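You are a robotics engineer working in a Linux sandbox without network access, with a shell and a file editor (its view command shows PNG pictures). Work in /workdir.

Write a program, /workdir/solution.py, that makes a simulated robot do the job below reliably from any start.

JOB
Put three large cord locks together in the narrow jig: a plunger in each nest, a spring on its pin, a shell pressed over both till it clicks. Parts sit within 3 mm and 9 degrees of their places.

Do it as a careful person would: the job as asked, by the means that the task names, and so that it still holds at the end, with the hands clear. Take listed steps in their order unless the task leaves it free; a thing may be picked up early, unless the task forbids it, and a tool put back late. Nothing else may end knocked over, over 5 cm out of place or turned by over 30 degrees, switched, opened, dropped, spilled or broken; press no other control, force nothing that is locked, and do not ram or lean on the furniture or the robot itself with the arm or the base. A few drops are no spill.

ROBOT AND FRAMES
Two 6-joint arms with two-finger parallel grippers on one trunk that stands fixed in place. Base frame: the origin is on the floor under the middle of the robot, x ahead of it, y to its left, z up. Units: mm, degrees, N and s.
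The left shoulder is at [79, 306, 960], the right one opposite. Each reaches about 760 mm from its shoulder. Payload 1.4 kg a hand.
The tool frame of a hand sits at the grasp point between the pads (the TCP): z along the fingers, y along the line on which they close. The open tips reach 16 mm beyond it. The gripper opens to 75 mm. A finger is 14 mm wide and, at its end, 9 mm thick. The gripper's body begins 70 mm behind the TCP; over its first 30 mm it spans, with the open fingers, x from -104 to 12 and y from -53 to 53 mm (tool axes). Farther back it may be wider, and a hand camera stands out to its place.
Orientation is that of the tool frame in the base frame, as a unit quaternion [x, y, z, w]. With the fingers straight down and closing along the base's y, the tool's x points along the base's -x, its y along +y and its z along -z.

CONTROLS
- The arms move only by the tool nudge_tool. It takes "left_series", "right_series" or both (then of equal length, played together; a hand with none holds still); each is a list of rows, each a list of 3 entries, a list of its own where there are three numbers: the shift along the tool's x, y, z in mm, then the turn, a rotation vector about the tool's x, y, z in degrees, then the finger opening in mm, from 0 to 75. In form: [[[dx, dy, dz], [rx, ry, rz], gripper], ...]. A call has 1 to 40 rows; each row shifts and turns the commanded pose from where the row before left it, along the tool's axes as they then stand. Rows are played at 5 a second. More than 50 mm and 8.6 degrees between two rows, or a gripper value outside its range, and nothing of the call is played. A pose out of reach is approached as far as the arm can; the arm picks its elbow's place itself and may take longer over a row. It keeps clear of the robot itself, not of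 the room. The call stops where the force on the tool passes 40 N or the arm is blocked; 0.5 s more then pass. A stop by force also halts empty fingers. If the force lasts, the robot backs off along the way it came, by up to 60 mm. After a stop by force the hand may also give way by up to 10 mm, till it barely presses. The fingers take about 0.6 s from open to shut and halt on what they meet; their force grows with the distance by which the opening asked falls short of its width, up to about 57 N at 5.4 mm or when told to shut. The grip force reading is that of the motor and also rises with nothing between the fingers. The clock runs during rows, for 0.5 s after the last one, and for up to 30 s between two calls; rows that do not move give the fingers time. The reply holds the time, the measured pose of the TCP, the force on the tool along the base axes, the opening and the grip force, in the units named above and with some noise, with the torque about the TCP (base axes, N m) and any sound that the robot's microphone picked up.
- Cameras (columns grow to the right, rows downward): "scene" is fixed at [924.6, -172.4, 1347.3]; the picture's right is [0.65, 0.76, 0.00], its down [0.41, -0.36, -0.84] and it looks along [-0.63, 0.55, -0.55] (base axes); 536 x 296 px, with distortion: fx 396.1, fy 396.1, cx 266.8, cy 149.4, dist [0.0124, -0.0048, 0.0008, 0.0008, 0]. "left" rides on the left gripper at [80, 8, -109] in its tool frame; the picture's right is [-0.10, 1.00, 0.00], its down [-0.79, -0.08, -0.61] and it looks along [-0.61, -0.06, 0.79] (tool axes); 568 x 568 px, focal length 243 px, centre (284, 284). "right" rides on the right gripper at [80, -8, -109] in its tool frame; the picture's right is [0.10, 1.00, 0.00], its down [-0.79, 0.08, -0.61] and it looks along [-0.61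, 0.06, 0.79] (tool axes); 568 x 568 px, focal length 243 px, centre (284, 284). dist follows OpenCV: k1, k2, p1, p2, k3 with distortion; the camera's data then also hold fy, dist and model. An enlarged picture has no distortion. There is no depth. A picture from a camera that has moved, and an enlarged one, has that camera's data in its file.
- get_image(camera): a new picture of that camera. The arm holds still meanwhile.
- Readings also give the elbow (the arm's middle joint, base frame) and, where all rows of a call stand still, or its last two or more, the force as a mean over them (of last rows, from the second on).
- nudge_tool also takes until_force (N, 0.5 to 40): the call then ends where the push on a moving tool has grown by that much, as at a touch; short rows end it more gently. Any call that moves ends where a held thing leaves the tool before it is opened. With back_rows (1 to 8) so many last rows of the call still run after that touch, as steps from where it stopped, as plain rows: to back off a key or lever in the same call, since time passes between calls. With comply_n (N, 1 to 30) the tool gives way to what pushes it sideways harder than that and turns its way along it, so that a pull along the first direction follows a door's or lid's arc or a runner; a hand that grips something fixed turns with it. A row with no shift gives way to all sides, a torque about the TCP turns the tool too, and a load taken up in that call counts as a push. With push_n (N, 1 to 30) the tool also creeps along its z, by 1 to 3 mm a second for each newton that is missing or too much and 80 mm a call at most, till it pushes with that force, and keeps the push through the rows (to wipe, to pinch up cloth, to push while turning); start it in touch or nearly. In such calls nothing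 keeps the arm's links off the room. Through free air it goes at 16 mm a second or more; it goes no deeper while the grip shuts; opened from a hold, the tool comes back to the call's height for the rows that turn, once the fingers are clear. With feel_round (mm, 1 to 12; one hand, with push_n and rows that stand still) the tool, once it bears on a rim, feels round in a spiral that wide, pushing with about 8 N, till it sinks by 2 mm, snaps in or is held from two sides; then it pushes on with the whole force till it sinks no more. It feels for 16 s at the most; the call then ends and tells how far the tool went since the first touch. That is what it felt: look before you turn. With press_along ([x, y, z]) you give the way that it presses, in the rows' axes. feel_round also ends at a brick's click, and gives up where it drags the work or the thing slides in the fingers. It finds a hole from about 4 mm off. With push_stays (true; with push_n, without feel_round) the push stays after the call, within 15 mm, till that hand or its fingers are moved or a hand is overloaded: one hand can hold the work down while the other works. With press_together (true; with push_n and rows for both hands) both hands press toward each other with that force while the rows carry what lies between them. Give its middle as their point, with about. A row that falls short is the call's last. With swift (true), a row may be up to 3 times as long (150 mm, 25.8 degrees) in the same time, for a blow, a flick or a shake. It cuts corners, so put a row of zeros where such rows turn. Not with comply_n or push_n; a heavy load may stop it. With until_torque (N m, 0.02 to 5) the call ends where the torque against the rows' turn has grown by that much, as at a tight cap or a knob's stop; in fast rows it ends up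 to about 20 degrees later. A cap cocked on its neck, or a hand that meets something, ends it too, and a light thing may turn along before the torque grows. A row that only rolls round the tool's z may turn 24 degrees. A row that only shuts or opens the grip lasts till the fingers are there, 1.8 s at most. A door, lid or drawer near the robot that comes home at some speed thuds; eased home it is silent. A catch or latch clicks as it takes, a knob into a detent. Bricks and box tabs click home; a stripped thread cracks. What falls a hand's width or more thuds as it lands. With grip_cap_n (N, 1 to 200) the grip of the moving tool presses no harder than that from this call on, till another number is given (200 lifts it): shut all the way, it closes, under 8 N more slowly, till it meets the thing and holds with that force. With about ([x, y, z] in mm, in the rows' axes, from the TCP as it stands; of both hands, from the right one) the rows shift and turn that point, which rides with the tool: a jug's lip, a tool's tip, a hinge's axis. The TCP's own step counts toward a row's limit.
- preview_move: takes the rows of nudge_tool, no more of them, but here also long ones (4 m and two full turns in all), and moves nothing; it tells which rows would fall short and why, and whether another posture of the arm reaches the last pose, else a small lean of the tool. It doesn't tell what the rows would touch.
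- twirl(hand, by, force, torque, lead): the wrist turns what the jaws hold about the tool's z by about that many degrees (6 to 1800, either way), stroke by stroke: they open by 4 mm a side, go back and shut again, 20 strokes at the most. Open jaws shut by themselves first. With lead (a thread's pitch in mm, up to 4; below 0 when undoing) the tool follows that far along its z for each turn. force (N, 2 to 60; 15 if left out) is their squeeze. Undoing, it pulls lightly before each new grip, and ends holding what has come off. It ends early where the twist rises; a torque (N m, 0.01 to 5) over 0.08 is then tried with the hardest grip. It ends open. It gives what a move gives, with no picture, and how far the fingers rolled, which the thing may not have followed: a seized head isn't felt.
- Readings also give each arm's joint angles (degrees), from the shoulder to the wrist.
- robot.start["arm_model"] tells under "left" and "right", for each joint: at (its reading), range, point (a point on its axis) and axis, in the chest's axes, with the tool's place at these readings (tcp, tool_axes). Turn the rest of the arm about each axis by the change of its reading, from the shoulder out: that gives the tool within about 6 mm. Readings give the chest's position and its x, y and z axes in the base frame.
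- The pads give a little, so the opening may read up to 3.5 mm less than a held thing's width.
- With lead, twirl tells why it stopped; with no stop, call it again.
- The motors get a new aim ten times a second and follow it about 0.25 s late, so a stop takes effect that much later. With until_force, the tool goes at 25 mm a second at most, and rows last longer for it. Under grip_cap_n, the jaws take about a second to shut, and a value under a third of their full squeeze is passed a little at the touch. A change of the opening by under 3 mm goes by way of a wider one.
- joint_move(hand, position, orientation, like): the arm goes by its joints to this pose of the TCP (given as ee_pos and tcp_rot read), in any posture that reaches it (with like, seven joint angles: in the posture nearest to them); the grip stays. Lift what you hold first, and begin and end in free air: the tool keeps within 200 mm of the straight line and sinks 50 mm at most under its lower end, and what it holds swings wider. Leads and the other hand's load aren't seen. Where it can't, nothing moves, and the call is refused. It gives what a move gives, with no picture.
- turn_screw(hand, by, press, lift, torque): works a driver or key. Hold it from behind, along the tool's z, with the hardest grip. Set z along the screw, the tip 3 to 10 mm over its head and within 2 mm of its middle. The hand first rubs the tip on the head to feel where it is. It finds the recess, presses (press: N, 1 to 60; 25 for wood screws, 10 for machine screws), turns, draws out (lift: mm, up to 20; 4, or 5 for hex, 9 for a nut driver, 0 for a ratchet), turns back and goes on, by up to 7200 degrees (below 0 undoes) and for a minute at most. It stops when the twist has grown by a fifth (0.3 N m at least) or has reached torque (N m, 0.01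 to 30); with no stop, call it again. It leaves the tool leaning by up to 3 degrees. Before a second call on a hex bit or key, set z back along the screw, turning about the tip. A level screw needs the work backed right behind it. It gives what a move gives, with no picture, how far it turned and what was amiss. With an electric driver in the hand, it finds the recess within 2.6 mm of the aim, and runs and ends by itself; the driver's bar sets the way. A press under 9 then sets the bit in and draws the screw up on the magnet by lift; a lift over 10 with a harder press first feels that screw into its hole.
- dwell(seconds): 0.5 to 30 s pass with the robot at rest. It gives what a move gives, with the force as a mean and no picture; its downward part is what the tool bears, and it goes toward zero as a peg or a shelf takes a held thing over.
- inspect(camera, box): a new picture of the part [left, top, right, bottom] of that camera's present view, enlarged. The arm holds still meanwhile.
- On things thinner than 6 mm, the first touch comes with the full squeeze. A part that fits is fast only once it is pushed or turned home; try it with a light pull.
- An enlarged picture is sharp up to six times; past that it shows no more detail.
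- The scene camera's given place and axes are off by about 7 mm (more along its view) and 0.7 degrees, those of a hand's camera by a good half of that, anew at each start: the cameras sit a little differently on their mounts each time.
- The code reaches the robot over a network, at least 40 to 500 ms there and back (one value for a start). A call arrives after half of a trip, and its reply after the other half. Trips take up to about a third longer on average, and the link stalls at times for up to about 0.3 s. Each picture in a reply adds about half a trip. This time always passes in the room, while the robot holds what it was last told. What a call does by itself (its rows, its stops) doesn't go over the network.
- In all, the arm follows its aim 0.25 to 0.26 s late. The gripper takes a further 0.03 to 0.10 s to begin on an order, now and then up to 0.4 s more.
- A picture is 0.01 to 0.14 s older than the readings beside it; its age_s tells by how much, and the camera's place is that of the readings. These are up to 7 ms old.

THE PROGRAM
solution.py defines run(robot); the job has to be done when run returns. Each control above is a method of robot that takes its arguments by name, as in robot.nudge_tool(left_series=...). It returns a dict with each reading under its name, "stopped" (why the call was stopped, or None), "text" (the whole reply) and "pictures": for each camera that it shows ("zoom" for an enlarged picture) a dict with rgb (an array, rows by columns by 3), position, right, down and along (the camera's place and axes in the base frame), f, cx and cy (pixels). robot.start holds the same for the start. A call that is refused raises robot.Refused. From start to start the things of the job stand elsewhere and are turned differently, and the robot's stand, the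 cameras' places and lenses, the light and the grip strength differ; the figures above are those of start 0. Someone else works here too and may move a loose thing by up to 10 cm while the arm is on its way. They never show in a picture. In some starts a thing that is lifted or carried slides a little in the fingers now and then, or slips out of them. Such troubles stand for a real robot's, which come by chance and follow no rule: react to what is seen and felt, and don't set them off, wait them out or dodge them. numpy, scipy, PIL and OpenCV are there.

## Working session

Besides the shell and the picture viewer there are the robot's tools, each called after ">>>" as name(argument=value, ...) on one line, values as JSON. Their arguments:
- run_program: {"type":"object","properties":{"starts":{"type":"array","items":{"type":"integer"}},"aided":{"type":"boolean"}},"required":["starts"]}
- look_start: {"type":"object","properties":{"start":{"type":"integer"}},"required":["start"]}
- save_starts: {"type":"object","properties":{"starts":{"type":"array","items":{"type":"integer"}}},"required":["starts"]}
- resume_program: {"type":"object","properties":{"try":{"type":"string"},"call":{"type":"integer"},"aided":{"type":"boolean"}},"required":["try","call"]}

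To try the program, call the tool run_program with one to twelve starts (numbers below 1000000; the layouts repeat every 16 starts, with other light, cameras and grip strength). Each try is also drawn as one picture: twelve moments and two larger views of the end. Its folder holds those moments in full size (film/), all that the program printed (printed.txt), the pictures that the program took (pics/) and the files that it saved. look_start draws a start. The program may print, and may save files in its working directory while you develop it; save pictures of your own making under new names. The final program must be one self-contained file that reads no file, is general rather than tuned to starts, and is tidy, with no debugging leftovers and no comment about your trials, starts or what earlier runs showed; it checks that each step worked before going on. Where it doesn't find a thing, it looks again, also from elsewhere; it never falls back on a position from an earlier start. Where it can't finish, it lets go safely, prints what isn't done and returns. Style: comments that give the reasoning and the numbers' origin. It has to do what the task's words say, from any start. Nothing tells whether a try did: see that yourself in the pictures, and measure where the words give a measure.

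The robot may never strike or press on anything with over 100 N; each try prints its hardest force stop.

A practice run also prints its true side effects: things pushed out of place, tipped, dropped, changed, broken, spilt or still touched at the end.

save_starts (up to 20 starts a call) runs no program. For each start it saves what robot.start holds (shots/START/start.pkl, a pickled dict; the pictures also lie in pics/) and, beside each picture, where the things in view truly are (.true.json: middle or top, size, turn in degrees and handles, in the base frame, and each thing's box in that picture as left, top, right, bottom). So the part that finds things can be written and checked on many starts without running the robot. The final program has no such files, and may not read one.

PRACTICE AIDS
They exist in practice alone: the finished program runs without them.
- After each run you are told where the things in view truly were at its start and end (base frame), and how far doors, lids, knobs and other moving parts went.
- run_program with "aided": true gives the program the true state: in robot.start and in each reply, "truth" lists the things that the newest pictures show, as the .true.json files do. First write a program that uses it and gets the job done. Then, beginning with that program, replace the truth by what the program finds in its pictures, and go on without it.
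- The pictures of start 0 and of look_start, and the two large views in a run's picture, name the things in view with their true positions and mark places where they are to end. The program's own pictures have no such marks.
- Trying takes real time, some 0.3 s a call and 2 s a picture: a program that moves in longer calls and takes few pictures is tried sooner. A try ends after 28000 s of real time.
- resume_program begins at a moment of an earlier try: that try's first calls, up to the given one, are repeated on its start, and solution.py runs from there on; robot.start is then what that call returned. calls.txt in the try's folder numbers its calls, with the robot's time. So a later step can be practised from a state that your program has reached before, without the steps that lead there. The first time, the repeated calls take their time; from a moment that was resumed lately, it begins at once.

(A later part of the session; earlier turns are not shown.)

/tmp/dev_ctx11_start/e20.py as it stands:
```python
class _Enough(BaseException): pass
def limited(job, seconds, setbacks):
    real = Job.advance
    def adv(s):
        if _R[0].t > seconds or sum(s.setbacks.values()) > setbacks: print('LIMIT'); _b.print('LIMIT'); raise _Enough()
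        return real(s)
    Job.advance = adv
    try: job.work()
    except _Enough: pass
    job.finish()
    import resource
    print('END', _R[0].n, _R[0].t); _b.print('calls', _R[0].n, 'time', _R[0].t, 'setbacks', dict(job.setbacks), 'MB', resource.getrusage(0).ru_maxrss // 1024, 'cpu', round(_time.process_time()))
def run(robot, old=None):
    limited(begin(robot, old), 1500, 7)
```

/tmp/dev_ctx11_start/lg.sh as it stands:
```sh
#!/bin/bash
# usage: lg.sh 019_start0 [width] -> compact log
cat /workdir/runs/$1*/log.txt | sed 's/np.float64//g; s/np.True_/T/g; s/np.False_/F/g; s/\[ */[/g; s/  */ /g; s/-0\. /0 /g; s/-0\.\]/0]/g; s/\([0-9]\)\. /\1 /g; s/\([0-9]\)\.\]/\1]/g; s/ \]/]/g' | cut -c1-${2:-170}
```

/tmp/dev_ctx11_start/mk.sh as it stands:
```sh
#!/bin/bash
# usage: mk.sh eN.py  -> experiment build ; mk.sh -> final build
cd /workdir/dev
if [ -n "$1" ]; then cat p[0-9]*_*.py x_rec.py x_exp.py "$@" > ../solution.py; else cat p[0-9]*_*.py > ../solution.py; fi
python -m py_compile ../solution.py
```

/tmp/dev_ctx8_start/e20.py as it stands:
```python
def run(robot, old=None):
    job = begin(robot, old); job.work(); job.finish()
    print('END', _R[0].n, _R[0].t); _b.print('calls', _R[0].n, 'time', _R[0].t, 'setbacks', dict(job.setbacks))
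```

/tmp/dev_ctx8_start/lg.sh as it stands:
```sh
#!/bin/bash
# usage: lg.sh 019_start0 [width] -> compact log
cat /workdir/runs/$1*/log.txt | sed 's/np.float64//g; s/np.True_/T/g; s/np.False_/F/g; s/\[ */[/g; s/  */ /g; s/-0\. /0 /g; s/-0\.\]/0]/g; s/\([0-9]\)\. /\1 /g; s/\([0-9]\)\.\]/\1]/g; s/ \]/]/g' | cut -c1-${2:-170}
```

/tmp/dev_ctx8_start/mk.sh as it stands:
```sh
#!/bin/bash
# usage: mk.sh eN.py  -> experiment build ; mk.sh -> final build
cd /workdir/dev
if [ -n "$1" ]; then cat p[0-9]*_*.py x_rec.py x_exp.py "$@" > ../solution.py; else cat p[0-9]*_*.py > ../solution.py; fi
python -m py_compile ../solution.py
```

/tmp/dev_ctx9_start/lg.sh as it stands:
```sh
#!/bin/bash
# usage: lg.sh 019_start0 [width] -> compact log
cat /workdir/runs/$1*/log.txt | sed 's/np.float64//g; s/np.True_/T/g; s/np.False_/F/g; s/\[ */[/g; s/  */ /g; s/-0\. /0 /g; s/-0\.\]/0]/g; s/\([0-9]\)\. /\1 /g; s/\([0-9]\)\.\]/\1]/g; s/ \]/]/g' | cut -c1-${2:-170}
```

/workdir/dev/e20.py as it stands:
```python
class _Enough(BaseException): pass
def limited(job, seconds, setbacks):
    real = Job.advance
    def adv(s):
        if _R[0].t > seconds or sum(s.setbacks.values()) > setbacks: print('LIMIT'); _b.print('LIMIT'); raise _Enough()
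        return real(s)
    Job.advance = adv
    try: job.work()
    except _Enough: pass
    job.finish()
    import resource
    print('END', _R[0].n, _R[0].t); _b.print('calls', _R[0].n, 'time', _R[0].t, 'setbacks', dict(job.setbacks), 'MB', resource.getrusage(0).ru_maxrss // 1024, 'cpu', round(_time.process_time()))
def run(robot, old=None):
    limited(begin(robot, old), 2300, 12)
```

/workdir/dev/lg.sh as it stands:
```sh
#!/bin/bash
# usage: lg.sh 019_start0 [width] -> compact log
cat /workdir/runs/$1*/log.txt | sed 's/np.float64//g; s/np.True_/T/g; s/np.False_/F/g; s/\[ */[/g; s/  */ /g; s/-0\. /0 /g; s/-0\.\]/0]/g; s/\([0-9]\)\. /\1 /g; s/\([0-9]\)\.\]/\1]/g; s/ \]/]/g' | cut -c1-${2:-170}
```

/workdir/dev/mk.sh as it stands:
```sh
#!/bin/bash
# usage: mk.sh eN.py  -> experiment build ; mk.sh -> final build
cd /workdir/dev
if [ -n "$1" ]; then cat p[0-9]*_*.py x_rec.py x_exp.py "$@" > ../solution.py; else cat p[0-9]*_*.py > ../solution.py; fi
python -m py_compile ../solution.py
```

```bash
cd /workdir/dev; ./mk.sh e20.py
```

```text
(no output)
```

>>> run_program(starts=[44,37])

```text
start 44: the program ran to its end; ended at 2165 s after 1438 calls; force stops 0; side effects: none; picture: runs/029_start44/film.png
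truly, at the start (base frame, mm): large lock plunger middle [371.0, -52.0, 752.0], turned -81.0 degrees; large lock plunger middle [379.0, 11.0, 752.0], turned 36.0 degrees; large lock plunger middle [524.0, -145.0, 752.0], turned 161.0 degrees; large lock shell middle [391.0, 192.0, 754.0], turned -98.0 degrees; large lock shell middle [565.0, 174.0, 746.0], turned 91.0 degrees; large lock shell middle [342.0, 73.0, 754.0], turned 42.0 degrees; buckle prong half middle [384.0, 435.0, 746.0], turned -98.0 degrees; buckle prong half middle [384.0, 527.0, 746.0], turned -96.0 degrees; buckle prong half middle [384.0, 621.0, 746.0], turned -90.0 degrees; lock parts board middle [478.0, 88.0, 756.0], turned -90.0 degrees; buckle socket half middle [478.0, 437.0, 746.0], turned -88.0 degrees; buckle socket half middle [478.0, 529.0, 746.0], turned -82.0 degrees; buckle socket half middle [478.0, 621.0, 746.0], turned -85.0 degrees; buckle socket half middle [479.0, 713.0, 746.0], turned -81.0 degrees
truly, at the end (base frame, mm): large lock plunger middle [615.0, 87.0, 770.0], turned 90.0 degrees; large lock shell middle [615.0, 156.0, 779.0], turned -90.0 degrees; large lock shell middle [356.0, 16.0, 746.0], turned -45.0 degrees; large lock shell middle [615.0, 19.0, 779.0], turned 90.0 degrees
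truly, parts that move: first sideboard drawer slides from 0 (shut) to 300 (open) mm: 0 at the start, 0 to 0 on the way, 0 at the end; first sideboard door turns from 0 (shut) to 88 (open) degrees: 0 at the start, 0 to 0 on the way, 0 at the end
[173] Setback: the plunger did not go in
[661] Setback: the plunger did not go in
[971] Setback: the spring is not on its pin
[1051] Setback: the fingers did not get round the spring
[1092] Setback: the fingers did not get round the spring
[1213] Setback: the shell is not where it should be
[1217] Setback: the shell is not where it should be
[1221] Setback: the shell is not where it should be
[1225] Setback: the shell is not where it should be
[1229] Setback: the shell is not where it should be
[1233] Setback: the shell is not where it should be
[1386] Setback: the fingers did not get round the shell
[1434] Setback: the fingers did not get round the shell
LIMIT
[1438] Not done: the shell of nest 2.
calls 1438 time 2164.5 setbacks {0: 1, 2: 1, 1: 11} MB 279 cpu 640

start 37: the program ran to its end; ended at 1221 s after 567 calls; force stops 0; side effects: none; picture: runs/029_start37/film.png
truly, at the start (base frame, mm): large lock plunger middle [422.0, 15.0, 752.0], turned -127.0 degrees; large lock plunger middle [437.0, -49.0, 752.0], turned -170.0 degrees; large lock plunger middle [564.0, 52.0, 761.0], turned -53.0 degrees; large lock spring middle [486.0, 221.0, 748.0], turned -178.0 degrees; large lock shell middle [515.0, -166.0, 754.0], turned -119.0 degrees; large lock shell middle [557.0, -192.0, 754.0], turned 111.0 degrees; large lock shell middle [414.0, 72.0, 754.0], turned -75.0 degrees; buckle prong half middle [247.0, 155.0, 746.0], turned -53.0 degrees; buckle socket half middle [312.0, 223.0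, 746.0], turned -43.0 degrees; buckle prong half middle [181.0, 220.0, 746.0], turned -51.0 degrees; buckle socket half middle [247.0, 288.0, 746.0], turned -37.0 degrees; buckle socket half middle [182.0, 353.0, 746.0], turned -40.0 degrees; lock parts board middle [587.0, -15.0, 756.0], turned -41.0 degrees; buckle socket half middle [117.0, 418.0, 746.0], turned -36.0 degrees
truly, at the end (base frame, mm): large lock plunger middle [607.0, 121.0, 770.0], turned -45.0 degrees; large lock plunger middle [656.0, 73.0, 770.0], turned 135.0 degrees; large lock plunger middle [564.0, 52.0, 761.0], turned -53.0 degrees; large lock spring middle [656.0, 73.0, 781.0], turned 129.0 degrees; large lock shell middle [607.0, 121.0, 779.0], turned -45.0 degrees; large lock shell middle [557.0, -192.0, 754.0], turned 111.0 degrees; large lock shell middle [656.0, 73.0, 779.0], turned -44.0 degrees; buckle socket half middle [117.0, 418.0, 746.0], turned -36.0 degrees; leaflet middle [448.0, 554.0, 873.0], turned -45.0 degrees; buckle socket half middle [182.0, 353.0, 746.0], turned -40.0 degrees; buckle socket half middle [247.0, 288.0, 746.0], turned -37.0 degrees; buckle prong half middle [115.0, 286.0, 746.0], turned -45.0 degrees; buckle prong half middle [181.0, 220.0, 746.0], turned -51.0 degrees; buckle socket half middle [312.0, 223.0, 746.0], turned -43.0 degrees
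[264] Setback: no way was found to take a plunger
[280] Setback: no way was found to take a plunger
[295] Setback: no way was found to take a plunger
[310] Setback: no way was found to take a plunger
[325] Setback: no way was found to take a plunger
[445] Setback: the shell has turned in the fingers
[474] Setback: no way was found to take a plunger
[490] Setback: no way was found to take a plunger
[505] Setback: no way was found to take a plunger
[520] Setback: no way was found to take a plunger
[535] Setback: no way was found to take a plunger
[550] Setback: no way was found to take a plunger
[565] Setback: no way was found to take a plunger
LIMIT
[567] Not done: the plunger of nest 3.
[567] Not done: the spring of nest 3.
[567] Not done: the shell of nest 3.
calls 567 time 1220.4 setbacks {2: 12, 1: 1} MB 278 cpu 657
```

```bash
cd /workdir/dev; export OMP_NUM_THREADS=1; (nohup python dump.py 029_start37 > /tmp/d37.txt 2>&1 &) ; (nohup python dump.py 029_start44 > /tmp/d44.txt 2>&1 &); ./lg.sh 029_start37 150 | grep -v "^ fix\|^ obs\|^ seek" | head -150
```

```text
 grip 1 14 14.0 
 grip 4 14 14.0 
survey 11 [655 82 740] board [15.7 -112.4 0] leaflet [-31.7 216 0] cpu 13
order ['pl0', 'sp0', 'sh0', 'pl1', 'pl2', 'sp1', 'sp2', 'sh1', 'sh2'] cpu 1
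review t=11
 note 25 cpu 16 unsure set()
 found shell [72.7 -269.5 14] up [0.1 0 1] doubt 0.0 nest None home False
 found shell [121.1 -258.4 14] up [0.1 0 1] doubt 0.0 nest None home False
 found plunger [-66.4 -241.8 11.4] up [0 0 1] doubt 0.0 nest None home False
 found plunger [-122.8 -207.5 11.4] up [0 0 1] doubt 0.0 nest None home False
 found shell [-169.4 -172.7 14] up [-0.1 0 1] doubt 0.0 nest None home False
 found plunger [-49.1 -80.6 20.4] up [0 0 1] doubt 0.0 nest None home False
 found spring [135 -103.3 2.6] up [0 1 0] doubt 0.0 nest None home False
 found spring [-126.2 -157.3 8.4] up [0 0 1] doubt 0.0 nest None home False
 found spring [-224.2 -16.7 8.4] up [0 0 1] doubt 0.0 nest None home False
FETCH plunger 0 t=11 call 25
 grasp left cost 0.3 (seat 0.1) [-122.8 -207.5 11.4] axis [0 -1 0] tilt 33 rough False stroke None cpu 0
 confirm 33 plunger [-122.4 -207.8 11.8] up [0 0 1] doubt 0.0 nest None home False moved [0 -0.6 0.4]
 grasp left cost 0.3 (seat 0.1) [-122.4 -207.8 11.8] axis [0 -1 0] tilt 33 rough False stroke None cpu 0
 at 17.6 miss [-1.1 -0.2 -1.5 0.1 1.3 -0.2] side -0.1 F1 n1 
 at 0.0 miss [0.1 0.9 0.3 0.2 1.5 -0.3] side -0.2 F2 n1 
 grip 40 0 5.4 
 target t=83 final True [-68.5 0 28.8] up [0 0 1] tilt 32 cpu 0
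 at 10.0 miss [-0.4 0.9 0 -0.4 -0.1 0] side 1.0 F1 n1 
 at 10.0 miss [-0.8 0.9 0.4 -0.4 -0.4 0] side 1.2 F0 n1 
 at 10.0 miss [-0.2 0.5 0.3 -0.5 -0.4 -0.1] side 0.6 F1 n1 
 at 10.0 miss [-0.2 0.6 -0.4 -0.7 -0.3 -0.1] side 0.6 F0 n2 
 at 1.0 miss [0.6 -0.2 1.8 -0.9 0.6 -0.4] side -0.4 F2 n1 
 grip 64 14.4 14.3 
 examine 67 0 [('plunger', True, False, '[-0.2 0 -0.2]')]
FETCH spring 0 t=125 call 67
 grasp left cost 0.2 (seat 0.1) [-126.2 -157.3 8.4] axis [1 0.2 0] tilt 30 rough False stroke None cpu 0
 confirm 73 spring [-126.1 -157.5 8.5] up [0 0 1] doubt 0.0 nest None home False moved [-0.1 -0.3 0.1]
 grasp left cost 0.2 (seat 0.1) [-126.1 -157.5 8.5] axis [1 -0.2 0] tilt 30 rough False stroke None cpu 0
 at 13.9 miss [-0.9 -1 0 -0.2 -0.1 0.2] side -1.0 F1 n1 
 at 13.9 miss [1.2 0.5 0.4 -0.1 -0.2 -0.2] side 1.0 F2 n1 
 at 0.0 miss [0.6 1.2 -0.2 -0.1 -0.2 -0.2] side 0.9 F2 n1 
 grip 85 0 3.9 
 target t=161 final True [-68.8 0.1 40.3] up [0 0 1] tilt 30 cpu 0
 at 12.3 miss [-1.1 1.5 0.6 -0.1 0 0.7] side 1.8 F1 n1 
 at 12.3 miss [-0.2 -0.4 -0.7 -0.2 0.2 0.5] side -0.3 F1 n2 
 at 5.0 miss [3.1 1.1 3.1 0.2 -0.6 0.3] side -0.5 F2 n1 
 BLOCKED
 at 12.3 miss [-0.8 -0.1 0 -0.1 0 0.4] side 0.3 F0 n1 
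 at 5.0 miss [3 1.9 4.5 0.2 -0.6 0.3] side 0.3 F4 n1 
 BLOCKED
 at 12.3 miss [-1.6 0 -1.3 -0.1 -0.1 0.5] side 0.8 F1 n1 
 at 12.3 miss [-0.1 1.4 -0.5 -0.1 0 0.6] side 1.3 F1 n2 
 at 12.3 miss [0 0.7 0.1 -0.1 -0.1 0.5] side 0.6 F1 n2 
 at 12.3 miss [-0.2 0.2 -0.3 -0.2 0 0.4] side 0.3 F-0 n1 
 at 5.0 miss [2.3 1.3 3.2 -0.1 -0.4 0.3] side 0.1 F1 n1 
 BLOCKED
 at 12.3 miss [0 0.4 -1.6 -0.2 0 0.5] side 0.4 F0 n1 
 at 12.3 miss [0.4 0.7 -0.9 -0.2 0 0.5] side 0.5 F2 n1 
 at 5.0 miss [3.3 2 3.1 0.1 -0.9 0.4] side 0.2 F3 n1 
 BLOCKED
 at 12.3 miss [-0.7 0 -1 -0.3 0.1 0.4] side 0.3 F1 n1 
 at 5.0 miss [2.4 1.2 3 -0.1 -0.6 0.1] side -0.0 F6 n1 
 BLOCKED
 at 12.3 miss [0.8 -0.7 0.3 -0.3 0 0.5] side -1.0 F0 n1 
 at 12.3 miss [0.1 0.1 -0.7 -0.3 0 0.6] side 0.1 F1 n3 
 at 5.0 miss [3.1 1.8 4.6 0 -0.7 0.5] side 0.1 F4 n1 
 BLOCKED
 at 12.3 miss [-1.5 0.5 -1.9 -0.5 0.3 0.5] side 1.1 F1 n1 
 at 12.3 miss [-0.1 0.9 0.1 -0.3 0 0.5] side 0.8 F-0 n3 
 at 12.3 miss [-0.5 0.7 -0.1 -0.4 0.2 0.5] side 0.8 F1 n2 
 at 12.3 miss [-0.2 0.1 -0.3 -0.4 0.1 0.4] side 0.2 F1 n2 
 at 5.0 miss [0.2 0.2 0 -0.2 -0.2 0.4] side 0.1 F0 n1 
 grip 177 12.9 12.8 
 spring? True [1 1 0.99 0.01 0.04 0 0]
 examine 180 0 [('plunger', True, False, '[-0.4 -0.2 -0.3]'), ('spring', True, False, '[-0.4 -0.1 -0.3]')]
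FETCH shell 0 t=332 call 180
 grasp left cost 7.4 (seat 1.2) [72.7 -269.5 14] axis [1 0 0] tilt 48 rough False stroke None cpu 0
 confirm 186 shell [72.5 -269.6 14.4] up [0.1 0 1] doubt 0.0 nest None home False moved [-0.2 0.1 0.4]
 grasp left cost 7.4 (seat 1.2) [72.5 -269.6 14.4] axis [1 0 0] tilt 48 rough False stroke None cpu 0
 at 29.3 miss [2.7 0.4 -0.1 -0.1 -0.2 0.3] side -0.1 F2 n1 
 at 29.3 miss [1.5 0.1 0.9 -0.3 0.2 0.4] side 0.2 F3 n1 
 at 0.0 miss [0.9 0 0.7 0.1 0.1 0.3] side 0.1 F3 n1 
 grip 196 0 40.1 
 target t=367 final True [-68.9 -0.2 38.1] up [0 0 1] tilt 47 cpu 0
 spring? True [0.99 1 0.99 0.48 0.48 0.57 0.56]
 spring? True [1 1 1 0 0 0 0]
 at 27.4 miss [-1.1 1.7 -1.8 0.5 -0.2 0.3] side 2.0 F1 n1 
 spring? True [1 1 1 0 0 0 0]
 at 27.4 miss [0.1 1 -0.7 0.7 -0.1 0] side 0.9 F-0 n2 
 spring? True [1 1 1 0 0 0 0]
 at 27.4 miss [0.1 0.8 -1.1 0.7 0.3 -0.1] side 0.7 F2 n2 
 spring? True [1 1 1 0 0 0 0]
 at 27.4 miss [0.2 0.6 -0.9 0.7 0.2 -0.2] side 0.5 F1 n1 
 at 19.0 miss [0.9 1 -0.9 0.7 0.2 -0.1] side 0.7 F1 n1 
 at 11.5 miss [-0.5 0.8 0 0.6 0.1 -0.1] side 0.9 F-0 n1 
 at 4.0 miss [-0.2 0.8 -1.2 0.8 0.4 0] side 0.8 F1 n1 
 slide 227 [0 0 -1.3] [-0.6 0.3 1.8] None
 bear 228 10 [4.3 -4.7 10.3] snap
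 bear 229 0 [1.1 -1.7 0.5] None
 grip 230 49.1 49.1 
 examine 233 0 [('shell', True, True, '[0.3 -0.3 0]'), ('plunger', True, False, '[-0.2 -0.4 -0.3]'), ('spring', True, False, '[-0.4 -0.1 -0.3]')]
FETCH plunger 1 t=425 call 233
 grasp left cost 1.1 (seat 0.6) [-66.4 -241.8 11.4] axis [0 1 0] tilt 45 rough False stroke None cpu 0
 confirm 239 plunger [-65.8 -242 12] up [0 0 1] doubt 0.0 nest None home False moved [0.3 -0.6 0.6]
 grasp left cost 1.1 (seat 0.6) [-65.8 -242 12] axis [0 1 0] tilt 45 rough False stroke None cpu 0
 at 18.0 miss [0.2 0.3 1.1 0.1 0.3 0.5] side 0.7 F2 n1 
 at 0.0 miss [-0.3 0.3 0.6 -0.1 0.4 0.7] side 0.7 F2 n1 
 grip 246 0 5.3 
 target t=453 final True [0 0 28.8] up [0 0 1] tilt 45 cpu 0
 at 10.0 miss [0.2 0.4 0.6 -0.8 0.8 0.5] side 0.3 F2 n2 
 at 1.0 miss [0.8 0.2 2.2 -0.6 0.4 0.3] side -0.2 F3 n1 
 grip 261 14.3 14.3 
 examine 264 1 [('plunger', True, False, '[-0.3 0.2 -0.1]')]
FETCH plunger 2 t=484 call 264
 NO GRASP inf
Setback: no way was found to take a plunger
review t=514
 note 280 cpu 12 unsure set()
FETCH plunger 2 t=520 call 280
 NO GRASP inf
Setback: no way was found to take a plunger
review t=559
 note 295 cpu 12 unsure set()
FETCH plunger 2 t=559 call 295
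 NO GRASP inf
Setback: no way was found to take a plunger
review t=597
 note 310 cpu 11 unsure set()
FETCH plunger 2 t=597 call 310
 NO GRASP inf
Setback: no way was found to take a plunger
review t=635
 note 325 cpu 12 unsure set()
FETCH plunger 2 t=635 call 325
 NO GRASP inf
Setback: no way was found to take a plunger
review t=673
 note 340 cpu 11 unsure set()
FETCH spring 1 t=673 call 340
 grasp left cost 2.9 (seat 0.4) [-224.2 -16.7 8.4] axis [-0.6 0.8 0] tilt 42 rough False stroke None cpu 0
 confirm 346 spring [-225.2 -16.3 8.1] up [0 0 1] doubt 0.0 nest None home False moved [-0.4 0.9 -0.3]
 grasp left cost 2.8 (seat 0.4) [-225.2 -16.3 8.1] axis [-0.5 0.9 0] tilt 42 rough False stroke None cpu 0
 at 14.5 miss [-2.2 -0.2 0 0 0 0] side 1.1 F3 n1 
 at 14.5 miss [-1.1 0.3 0.6 0 0.1 0] side 1.1 F2 n1 
 at 0.0 miss [-0.7 0 1.3 0.1 0.2 0] side 1.0 F3 n1 
 grip 358 0 3.7 
 target t=722 final True [-0.4 0.4 40.4] up [0 0 1] tilt 42 cpu 0
 at 12.3 miss [1.2 0.4 1.7 -0.3 -0.2 0.7] side -0.2 F2 n2 
 at 12.3 miss [1 0.3 -0.1 -0.5 -0.1 0.7] side -0.2 F1 n1 
 at 5.0 miss [0.5 -0.1 0.1 -0.6 0 0.7] side -0.3 F2 n1 
 grip 376 12.7 12.6 
 spring? True [1 0.99 0.99 0.53 0.74 0.11 0.01]
 examine 379 1 [('plunger', True, False, '[0.2 0.3 -0.3]'), ('spring', True, False, '[0.2 0.3 -0.3]')]
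FETCH shell 1 t=758 call 379
```

View /workdir/runs/029_start37/film.png

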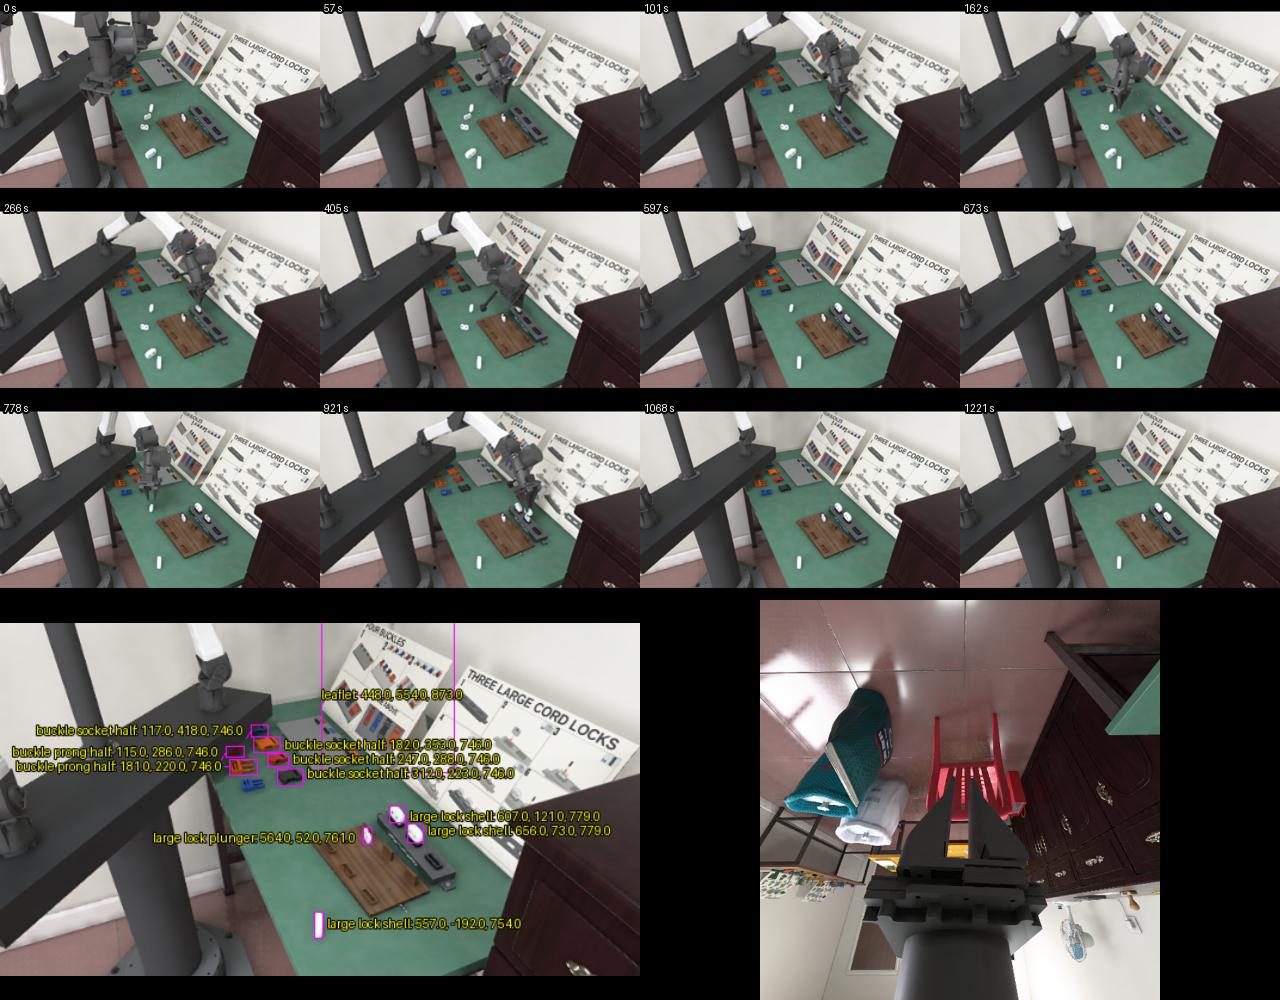

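```bash
cd /workdir/dev; ./lg.sh 029_start44 130 | grep -v "^ fix\|^ obs\|^ seek\|spring? True" | head -175
```

```text
 grip 1 14 14.5 
 grip 4 14 14.0 
survey 11 [620 91 740] board [-0.7 -138.9 0] leaflet [8.9 231.2 0] cpu 13
order ['pl0', 'sp0', 'sh0', 'pl1', 'pl2', 'sp1', 'sp2', 'sh1', 'sh2'] cpu 1
review t=10
 note 27 cpu 19 unsure set()
 found shell [-106.4 -226.6 14] up [0 0 1] doubt 0.0 nest None home False
 found shell [-87.5 -51.4 6.5] up [0 1 0] doubt 0.0 nest None home False
 found shell [14.2 -276.2 14] up [0.1 0 1] doubt 0.0 nest None home False
 found plunger [140.3 -246 11.4] up [0 0 1] doubt 0.0 nest None home False
 found plunger [77.1 -238.4 11.4] up [0 0 1] doubt 0.4 nest None home False
 found plunger [233.5 -92.1 11.4] up [0 0 1] doubt 0.0 nest None home False
 found spring [-200.7 -98.5 8.4] up [0 0 1] doubt 0.0 nest None home False
 found spring [-127.8 -82.8 8.4] up [0 0 1] doubt 0.0 nest None home False
 found spring [201.9 -58.7 8.4] up [0 0 1] doubt 0.0 nest None home False
FETCH plunger 0 t=10 call 27
 grasp left cost 7.1 (seat 3.6) [140.3 -246 11.4] axis [1 0 0] tilt 27 rough False stroke None cpu 0
 confirm 35 plunger [139.4 -245.7 11.9] up [0 0 1] doubt 0.0 nest None home False moved [0.3 0.9 0.5]
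 grasp left cost 7.1 (seat 3.6) [139.4 -245.7 11.9] axis [1 0 0] tilt 27 rough False stroke None cpu 0
 at 19.7 miss [0.9 -0.2 -1.2 0 0.5 0.6] side -1.3 F1 n1 
 at 19.7 miss [-0.1 -0.3 -1.1 0.1 0.4 0.4] side -0.5 F1 n2 
 at 0.0 miss [-0.1 -0.1 -1.3 0.1 0.2 0.3] side -0.5 F2 n1 
 grip 46 0 29.3 
 target t=81 final True [-68.5 0 28.8] up [0 0 1] tilt 27 cpu 0
 at 10.0 miss [1.3 1.6 2.1 -0.4 -0.2 -0.1] side -0.7 F2 n1 
 at 10.0 miss [-0.3 0.4 0.3 -0.5 -0.2 0] side 0.4 F1 n3 
 at 1.0 miss [0.7 3.7 5.4 0.5 -0.5 0] side 0.4 F5 n1 
 BLOCKED
 at 10.0 miss [0.4 0 0.7 -0.3 -0.3 -0.1] side -0.4 F1 n1 
 at 1.0 miss [0.8 1.1 4.2 0 -0.4 -0.1] side -0.5 F6 n1 
 BLOCKED
 at 10.0 miss [0.5 1.2 2.2 0.3 -0.4 0] side -0.2 F0 n1 
 at 10.0 miss [1.8 0.4 -1.4 -0.2 -0.2 -0.1] side -1.6 F1 n8 
 at 10.0 miss [0.7 0.5 0 -0.5 -0.2 -0.1] side -0.5 F1 n2 
 at 1.0 miss [1.4 2.8 5.4 0.4 -0.5 0] side -0.5 F5 n1 
 BLOCKED
 at 10.0 miss [-0.1 0 0.6 -0.2 -0.3 0] side 0.1 F1 n1 
 at 1.0 miss [0.7 2.7 5.5 0.5 -0.5 0] side 0.1 F5 n1 
 BLOCKED
 at 10.0 miss [1.4 0.8 0.4 0 -0.3 -0.2] side -1.1 F1 n1 
 at 10.0 miss [0.5 0 -2.1 -0.1 -0.3 -0.1] side -0.5 F1 n4 
 at 10.0 miss [0.4 0.5 -0.2 0 -0.2 -0.1] side -0.2 F1 n2 
 at 1.0 miss [1 2.2 5.4 0.3 -0.3 -0.1] side -0.3 F6 n1 
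 BLOCKED
 at 10.0 miss [-0.8 1.1 -0.9 -0.2 -0.1 0.2] side 1.1 F1 n1 
 at 10.0 miss [-0.6 0.6 0.6 -0.3 -0.1 0.2] side 0.7 F0 n8 
 at 10.0 miss [-0.3 -0.4 -0.1 0.2 -0.2 0.1] side 0.1 F2 n2 
 at 1.0 miss [0.2 0.7 4.5 -0.1 -0.2 0.1] side 0.0 F5 n1 
 BLOCKED
 at 10.0 miss [0.9 -0.4 -0.4 0 -0.2 -0.1] side -1.0 F2 n2 
 at 10.0 miss [0.6 0.3 -1.3 -0.1 -0.2 -0.1] side -0.5 F1 n6 
 at 10.0 miss [0.6 0.4 0.1 0.1 -0.2 0] side -0.5 F1 n1 
 at 1.0 miss [1.3 2.2 4.4 -0.2 -0.2 0] side -0.6 F5 n1 
 BLOCKED
 at 10.0 miss [1.1 0.8 1.9 0.4 -0.3 0.1] side -0.8 F2 n1 
 at 10.0 miss [-0.3 0.3 -0.2 -0.3 -0.1 0.2] side 0.4 F1 n7 
 at 1.0 miss [0.3 2.3 5.3 0.5 -0.3 0.2] side 0.4 F5 n1 
 BLOCKED
Setback: the plunger did not go in
 target t=258 final True [-68.5 0 28.8] up [0 0 1] tilt 27 cpu 0
 at 10.0 miss [-0.3 0 -0.5 -0.1 -0.1 0.3] side 0.2 F1 n1 
 at 1.0 miss [0.6 2.6 5.4 0.3 -0.3 0.3] side 0.2 F6 n1 
 BLOCKED
 at 10.0 miss [2.1 0 -1 0.1 -0.2 0.1] side -2.0 F1 n2 
 at 10.0 miss [0 0 0.4 0.1 -0.2 0.3] side -0.0 F1 n2 
 at 1.0 miss [1 3.4 5.4 0.3 -0.3 0.3] side -0.0 F5 n1 
 BLOCKED
 at 10.0 miss [-0.4 0.2 0.4 0.2 -0.3 0.3] side 0.4 F1 n1 
 at 1.0 miss [0.8 3.9 5.4 0.8 -0.3 0.3] side 0.4 F5 n1 
 BLOCKED
 at 10.0 miss [-0.1 1.6 0.6 0.1 -0.2 0.3] side 0.6 F1 n1 
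 at 10.0 miss [0.2 0.5 -0.3 0.1 -0.1 0.3] side -0.0 F1 n2 
 at 1.0 miss [1.1 3.4 5.4 0.5 -0.3 0.3] side -0.1 F5 n1 
 BLOCKED
 at 10.0 miss [0.4 0.4 0.4 0.1 -0.1 0.1] side -0.3 F0 n1 
 at 1.0 miss [1.5 3.4 5.3 0.4 -0.2 0.1] side -0.4 F5 n1 
 BLOCKED
 at 10.0 miss [0.6 0.8 0.3 0.1 -0.1 0.4] side -0.4 F1 n1 
 at 1.0 miss [1.6 3.7 5.3 0.8 -0.3 0.3] side -0.4 F4 n1 
 BLOCKED
 at 10.0 miss [0.2 -0.1 0.5 0 0 0.3] side -0.2 F-0 n2 
 at 1.0 miss [0.7 1.7 1.2 0.4 -0.1 0.2] side -0.1 F2 n1 
 grip 240 38.3 38.9 
 examine 243 0 [('plunger', True, False, '[-0.4 -0.2 -0.2]')]
FETCH spring 0 t=335 call 243
 grasp left cost 2.3 (seat 2.1) [-200.7 -98.5 8.4] axis [-1 0 0] tilt 33 rough False stroke None cpu 0
 confirm 249 spring [-200 -98.5 8.3] up [0 0 1] doubt 0.0 nest None home False moved [0 -0.7 -0.1]
 grasp left cost 2.3 (seat 2.1) [-200 -98.5 8.3] axis [-1 0 0] tilt 33 rough False stroke None cpu 0
 at 14.1 miss [-3.8 1 -0.1 -0.6 0.6 -0.1] side 2.9 F2 n1 
 at 14.1 miss [-1.2 1.2 -0.2 -0.3 0.6 0] side 0.7 F1 n3 
 at 0.0 miss [-1.3 -0.4 -0.8 0 0.7 -0.2] side 0.7 F2 n1 
 grip 261 0 3.8 
 target t=366 final True [-68.9 -0.2 40.4] up [0 0 1] tilt 32 cpu 0
 at 12.3 miss [0.6 0.4 0.2 0.3 0.3 -0.2] side -0.4 F1 n1 
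 at 5.0 miss [1.8 5 4.7 1 0.1 -0.2] side -0.3 F3 n1 
 BLOCKED
 at 12.3 miss [-0.4 -1.2 0.2 -0.4 0.4 -0.3] side 0.0 F1 n1 
 at 5.0 miss [0.5 4.6 4.8 1 0.1 -0.2] side 0.8 F4 n1 
 BLOCKED
 at 12.3 miss [0.8 -1.1 -0.6 -0.2 0.5 -0.2] side -1.0 F1 n1 
 at 12.3 miss [0.2 -0.7 0.2 0.2 0.4 -0.2] side -0.3 F0 n2 
 at 5.0 miss [1.3 3.8 4.9 1 0.3 -0.2] side -0.2 F4 n1 
 BLOCKED
 at 12.3 miss [-0.9 -1 -1.1 -0.2 0.5 -0.2] side 0.6 F-0 n1 
 at 12.3 miss [0.6 -0.1 0.6 0.1 0.5 -0.2] side -0.6 F1 n4 
 at 12.3 miss [0.5 0.7 0.3 0 0.5 -0.1] side -0.3 F1 n2 
 at 5.0 miss [1.6 5.5 4.8 1.2 0.2 0] side 0.0 F4 n1 
 BLOCKED
 at 12.3 miss [0.1 -1.1 -0.2 -0.3 0.6 -0.3] side -0.4 F0 n1 
 at 5.0 miss [0.8 2.9 5.1 1.2 0.1 -0.3] side 0.1 F3 n1 
 BLOCKED
 at 12.3 miss [1 1 -1.1 -0.3 0.6 0.1] side -0.6 F1 n2 
 at 12.3 miss [0.9 0.4 0.4 0.1 0.5 0] side -0.7 F2 n2 
 at 12.3 miss [0.2 -0.2 -0.6 0 0.5 0.1] side -0.2 F1 n2 
 at 5.0 miss [1.4 4.5 5.1 1.4 0.2 0.1] side -0.1 F4 n1 
 BLOCKED
 at 12.3 miss [-0.4 0.1 0.1 -0.1 0.5 0] side 0.4 F0 n2 
 at 5.0 miss [-0.2 0.2 -0.5 -0.1 0.5 -0.1] side 0.3 F0 n1 
 grip 341 12.8 12.7 
 examine 344 0 [('plunger', True, False, '[-0.2 -0.2 -0.3]'), ('spring', True, False, '[-0.1 -0.1 -0.3]')]
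FETCH shell 0 t=468 call 344
 grasp left cost 7.5 (seat 3.9) [-106.4 -226.6 14] axis [1 0 0] tilt 27 rough False stroke None cpu 0
 confirm 350 shell [-105.7 -226.5 14.3] up [0.1 0 1] doubt 0.0 nest None home False moved [0.1 -0.6 0.3]
 grasp left cost 7.5 (seat 3.9) [-105.7 -226.5 14.3] axis [1 0 0] tilt 28 rough False stroke None cpu 0
 at 29.1 miss [1.8 -0.4 -1.3 0 0.8 0.6] side -1.0 F2 n1 
 at 29.1 miss [1.2 0 -0.7 0 0.5 0.4] side -0.4 F1 n1 
 at 0.0 miss [0.1 -0.2 1.1 -0.3 0.2 0.2] side 0.0 F2 n1 
 grip 360 0 40.1 
 target t=498 final True [-68.6 -0.1 38.1] up [0 0 1] tilt 27 cpu 0
 at 27.4 miss [2.2 -0.8 1.4 0.2 0.2 0.1] side -2.3 F1 n2 
 at 27.4 miss [1.3 -0.5 1.5 -0.2 0.3 0.1] side -1.4 F1 n4 
 at 27.4 miss [0 0.9 -0.3 0 0.2 0.3] side 0.2 F-0 n2 
 at 19.0 miss [0 0.2 -1.4 0 0.2 0.3] side 0.1 F-0 n1 
 at 11.5 miss [0.2 1 0.4 0 0.2 0.2] side 0.1 F1 n1 
 at 4.0 miss [0.3 1.5 -0.1 0.3 0.2 0.1] side 0.2 F2 n1 
 slide 391 [0 0 -2.4] [3.1 -1.7 2.6] None
 bear 392 10 [5.1 -2.3 10.2] snap
 bear 393 0 [-11.9 3 0.7] None
 grip 394 49.1 49.5 
 examine 397 0 [('shell', True, True, '[-0.2 0 0]'), ('plunger', True, False, '[-0.1 -0.2 -0.2]'), ('spring', True, False, '[-0.1 
FETCH plunger 1 t=551 call 397
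 grasp left cost 8.1 (seat 3.7) [77.1 -238.4 11.4] axis [1 0 0] tilt 39 rough False stroke None cpu 0
 confirm 403 plunger [76.3 -237.8 11.9] up [0 0 1] doubt 0.0 nest None home False moved [0.5 0.8 0.5]
 grasp left cost 7.7 (seat 3.7) [76.3 -237.8 11.9] axis [1 0 0] tilt 39 rough False stroke None cpu 0
 at 20.4 miss [-2.3 0.9 2.1 -0.3 -0.1 -0.7] side 0.1 F2 n1 
 at 0.0 miss [-1.4 0.3 0.3 -0.4 0.1 -0.7] side 0.0 F3 n1 
 grip 410 0 29.5 
 target t=574 final True [0 0 28.8] up [0 0 1] tilt 39 cpu 0
 at 10.0 miss [1.4 2.3 1.3 0 -0.3 -0.8] side -0.3 F1 n1 
 at 10.0 miss [0.6 0.4 0.2 0.1 0.4 -0.6] side -0.3 F2 n1 
 at 1.0 miss [1.1 0.7 4 -1.2 0.3 -0.6] side -0.7 F6 n1 
 BLOCKED
 at 10.0 miss [0 -0.8 -0.8 0 0 -0.7] side -0.3 F1 n1 
 at 1.0 miss [1.3 1.9 4.3 1.1 -0.1 -0.7] side -0.4 F4 n1 
 BLOCKED
 at 10.0 miss [-1.4 -1.3 0 -0.6 0.5 -0.5] side 0.7 F0 n1 
 at 10.0 miss [1.3 1.4 0.7 -0.1 0.3 -0.6] side -0.6 F1 n4 
 at 10.0 miss [0.5 -0.3 -0.2 -0.9 0.4 -0.6] side -0.6 F1 n2 
 at 10.0 miss [-0.1 -0.6 1.1 0.2 0.2 -0.6] side -0.2 F2 n3 
 at 1.0 miss [0.9 1 4.5 0 0.3 -0.5] side -0.4 F6 n1 
 BLOCKED
 at 10.0 miss [0.2 1.1 1.9 0.2 0.2 -0.5] side 0.3 F2 n1 
 at 10.0 miss [-0.8 -0.4 0 -0.8 0.4 -0.4] side 0.5 F1 n3 
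 at 10.0 miss [0.4 1.2 0.4 0.1 0.2 -0.5] side 0.1 F1 n1 
 at 1.0 miss [2.3 4.8 5.3 0.9 -0.1 -0.5] side -0.0 F4 n1 
 BLOCKED
 at 10.0 miss [0.1 -0.7 -0.7 -0.7 0.4 -0.5] side -0.4 F1 n1 
 at 1.0 miss [2.3 4.5 5.3 1.1 -0.2 -0.5] side -0.2 F4 n1 
 BLOCKED
 at 10.0 miss [-0.8 0.2 -0.6 -0.6 0.4 -0.1] side 0.8 F1 n1 
 at 10.0 miss [-0.1 0.3 0.6 0.2 0.2 -0.2] side 0.2 F2 n6 
 at 1.0 miss [0.4 0.1 1 -0.5 0.4 -0.2] side -0.3 F2 n1 
 grip 493 38.5 38.4 
 examine 496 1 [('plunger', True, False, '[0.3 -0.2 -0.3]')]
FETCH plunger 2 t=688 call 496
```

View /workdir/runs/029_start44/film.png

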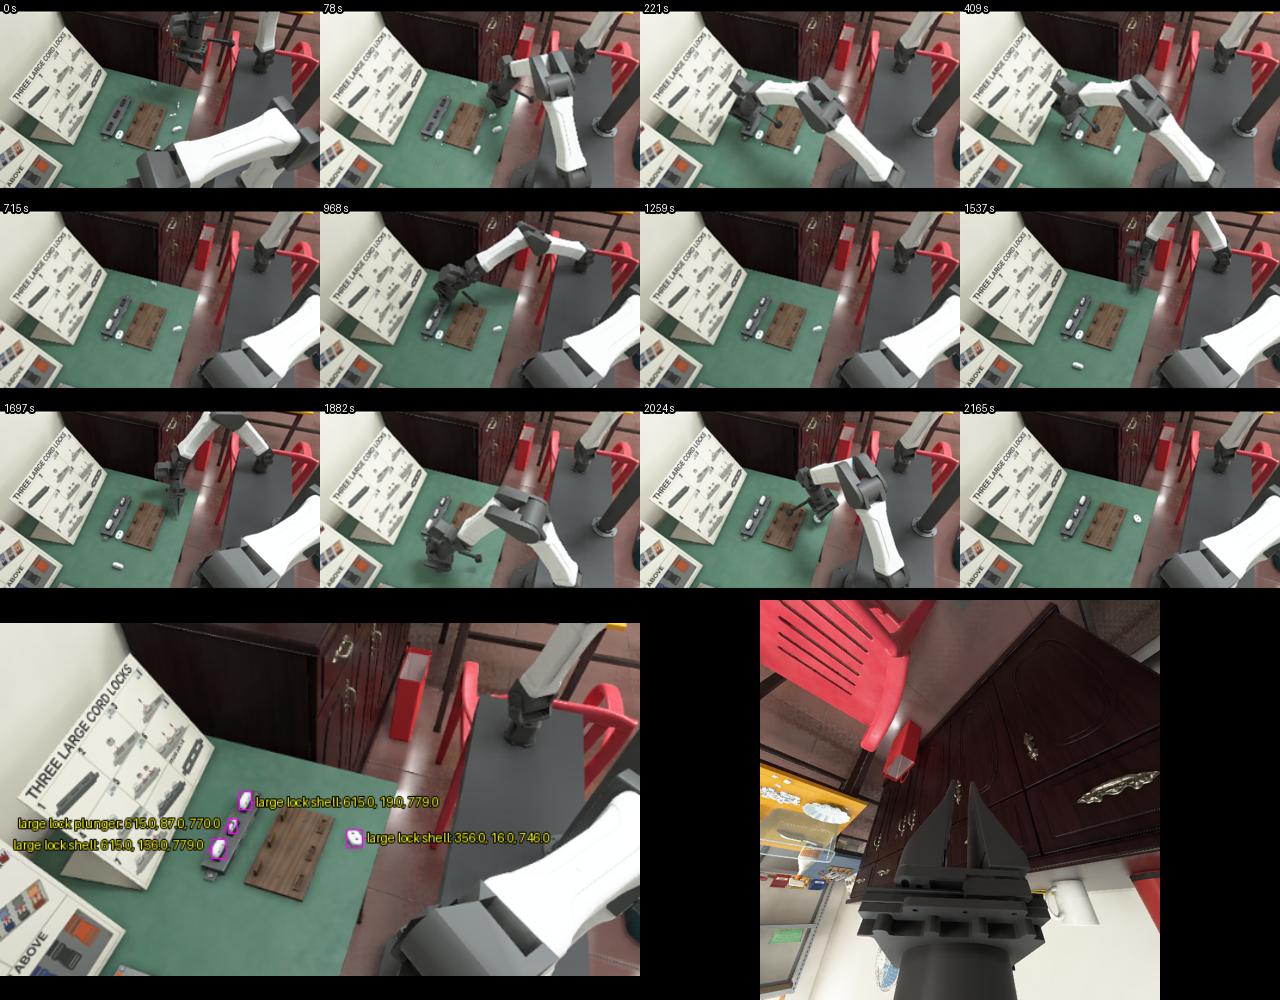

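```bash
cd /workdir/dev; ./lg.sh 029_start37 170 | awk '/FETCH spring 0/{p=1} p' | grep -v "^ fix" | sed -n 1,62p; cat ws.py
```

```text
FETCH spring 0 t=125 call 67
 grasp left cost 0.2 (seat 0.1) [-126.2 -157.3 8.4] axis [1 0.2 0] tilt 30 rough False stroke None cpu 0
 obs 73 jigo- brdo92 fngs88 | tool [0.3 -1.1 -1] [0 -0.2 -0.1] m-0.5+0.5
 obs 73 spo100 sps100
 confirm 73 spring [-126.1 -157.5 8.5] up [0 0 1] doubt 0.0 nest None home False moved [-0.1 -0.3 0.1]
 grasp left cost 0.2 (seat 0.1) [-126.1 -157.5 8.5] axis [1 -0.2 0] tilt 30 rough False stroke None cpu 0
 obs 78 jigo- brdo93 fngs82 sps100 spo100 m-0.4+0.5
 at 13.9 miss [-0.9 -1 0 -0.2 -0.1 0.2] side -1.0 F1 n1 
 obs 81 jigo- brdo93 fngs81 sps99 spo100 m-0.3+0.2
 at 13.9 miss [1.2 0.5 0.4 -0.1 -0.2 -0.2] side 1.0 F2 n1 
 obs 84 jigo- brdo94 fngs86 sps100 spo100 m-0.3+0.5
 at 0.0 miss [0.6 1.2 -0.2 -0.1 -0.2 -0.2] side 0.9 F2 n1 
 grip 85 0 3.9 
 obs 88 jigo- brdo96 fngs96 sps100 spo86 | sp [-0.6 0 -1] [0 0 0] m-0.3-0.0
 target t=161 final True [-68.8 0.1 40.3] up [0 0 1] tilt 30 cpu 0
 obs 92 jigo94 brdo82 fngs83 pls94 plo96 sps100 spo99 m-0.1-0.3
 obs 95 jigo93 brdo0 fngs87 pls93 plo97 sps90 spo91 m-0.2-0.1
 at 12.3 miss [-1.1 1.5 0.6 -0.1 0 0.7] side 1.8 F1 n1 
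 obs 99 jigo92 brdo0 fngs87 pls93 plo97 sps99 spo77 m-0.2-0.1
 at 12.3 miss [-0.2 -0.4 -0.7 -0.2 0.2 0.5] side -0.3 F1 n2 
 obs 102 jigo93 brdo85 fngs89 m-0.4-0.5
 at 5.0 miss [3.1 1.1 3.1 0.2 -0.6 0.3] side -0.5 F2 n1 
 BLOCKED
 obs 106 jigo91 brdo59 fngs91 pls95 plo97 sps90 spo81 m-0.4+0.2
 at 12.3 miss [-0.8 -0.1 0 -0.1 0 0.4] side 0.3 F0 n1 
 obs 109 jigo93 brdo84 fngs90 m-0.6-0.2
 at 5.0 miss [3 1.9 4.5 0.2 -0.6 0.3] side 0.3 F4 n1 
 BLOCKED
 obs 113 jigo92 brdo58 fngs94 pls95 plo92 sps96 spo79 m-0.5+0.4
 at 12.3 miss [-1.6 0 -1.3 -0.1 -0.1 0.5] side 0.8 F1 n1 
 obs 117 jigo93 brdo0 fngs96 pls94 plo96 sps99 spo90 m-0.5+0.4
 at 12.3 miss [-0.1 1.4 -0.5 -0.1 0 0.6] side 1.3 F1 n2 
 obs 121 jigo94 brdo0 fngs95 pls93 plo97 sps100 spo87 m-0.5+0.3
 at 12.3 miss [0 0.7 0.1 -0.1 -0.1 0.5] side 0.6 F1 n2 
 obs 124 jigo94 brdo60 fngs96 pls92 plo97 sps97 spo86 m-0.5+0.4
 at 12.3 miss [-0.2 0.2 -0.3 -0.2 0 0.4] side 0.3 F-0 n1 
 obs 127 jigo93 brdo84 fngs95 m-0.6-0.1
 at 5.0 miss [2.3 1.3 3.2 -0.1 -0.4 0.3] side 0.1 F1 n1 
 BLOCKED
 obs 131 jigo92 brdo0 fngs97 pls93 plo96 sps99 spo82 m-0.6+0.4
 at 12.3 miss [0 0.4 -1.6 -0.2 0 0.5] side 0.4 F0 n1 
 obs 134 jigo94 brdo62 fngs97 pls95 plo96 sps98 spo86 m-0.5+0.3
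 at 12.3 miss [0.4 0.7 -0.9 -0.2 0 0.5] side 0.5 F2 n1 
 obs 137 jigo93 brdo85 fngs96 m-0.7-0.2
 at 5.0 miss [3.3 2 3.1 0.1 -0.9 0.4] side 0.2 F3 n1 
 BLOCKED
 obs 141 jigo92 brdo62 fngs96 pls95 plo95 sps100 spo76 m-0.6+0.4
 at 12.3 miss [-0.7 0 -1 -0.3 0.1 0.4] side 0.3 F1 n1 
 obs 144 jigo93 brdo85 fngs95 m-0.8-0.4
 at 5.0 miss [2.4 1.2 3 -0.1 -0.6 0.1] side -0.0 F6 n1 
 BLOCKED
 obs 148 jigo93 brdo68 fngs96 pls94 plo97 sps98 spo85 m-0.7+0.4
 at 12.3 miss [0.8 -0.7 0.3 -0.3 0 0.5] side -1.0 F0 n1 
 obs 153 jigo92 brdo55 fngs96 pls93 plo96 sps95 spo86 m-0.6+0.3
 at 12.3 miss [0.1 0.1 -0.7 -0.3 0 0.6] side 0.1 F1 n3 
 obs 156 jigo93 brdo72 fngs81 m-0.7-0.0
 at 5.0 miss [3.1 1.8 4.6 0 -0.7 0.5] side 0.1 F4 n1 
 BLOCKED
 obs 160 jigo91 brdo61 fngs96 pls94 plo96 sps99 spo81 m-0.6+0.5
 at 12.3 miss [-1.5 0.5 -1.9 -0.5 0.3 0.5] side 1.1 F1 n1 
 obs 165 jigo93 brdo56 fngs97 pls94 plo97 sps99 spo83 m-0.6+0.4
 at 12.3 miss [-0.1 0.9 0.1 -0.3 0 0.5] side 0.8 F-0 n3 
import sys,glob,cv2,numpy as np
run=glob.glob(f'/workdir/runs/{sys.argv[1]}*')[0]; fs=sorted(glob.glob(run+'/w*.jpg'))
want=[int(x) for x in sys.argv[2:]]
if len(want)==1 and want[0]<0: fs=fs[want[0]:]
else: fs=[f for f in fs if int(f[-8:-4]) in want]
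ims=[cv2.resize(cv2.imread(f),(760,380),interpolation=cv2.INTER_AREA) for f in fs]
if len(ims)%2: ims.append(ims[0]*0)
cv2.imwrite('/workdir/pics/m.png',np.vstack([np.hstack(ims[i:i+2]) for i in range(0,len(ims),2)]))
```

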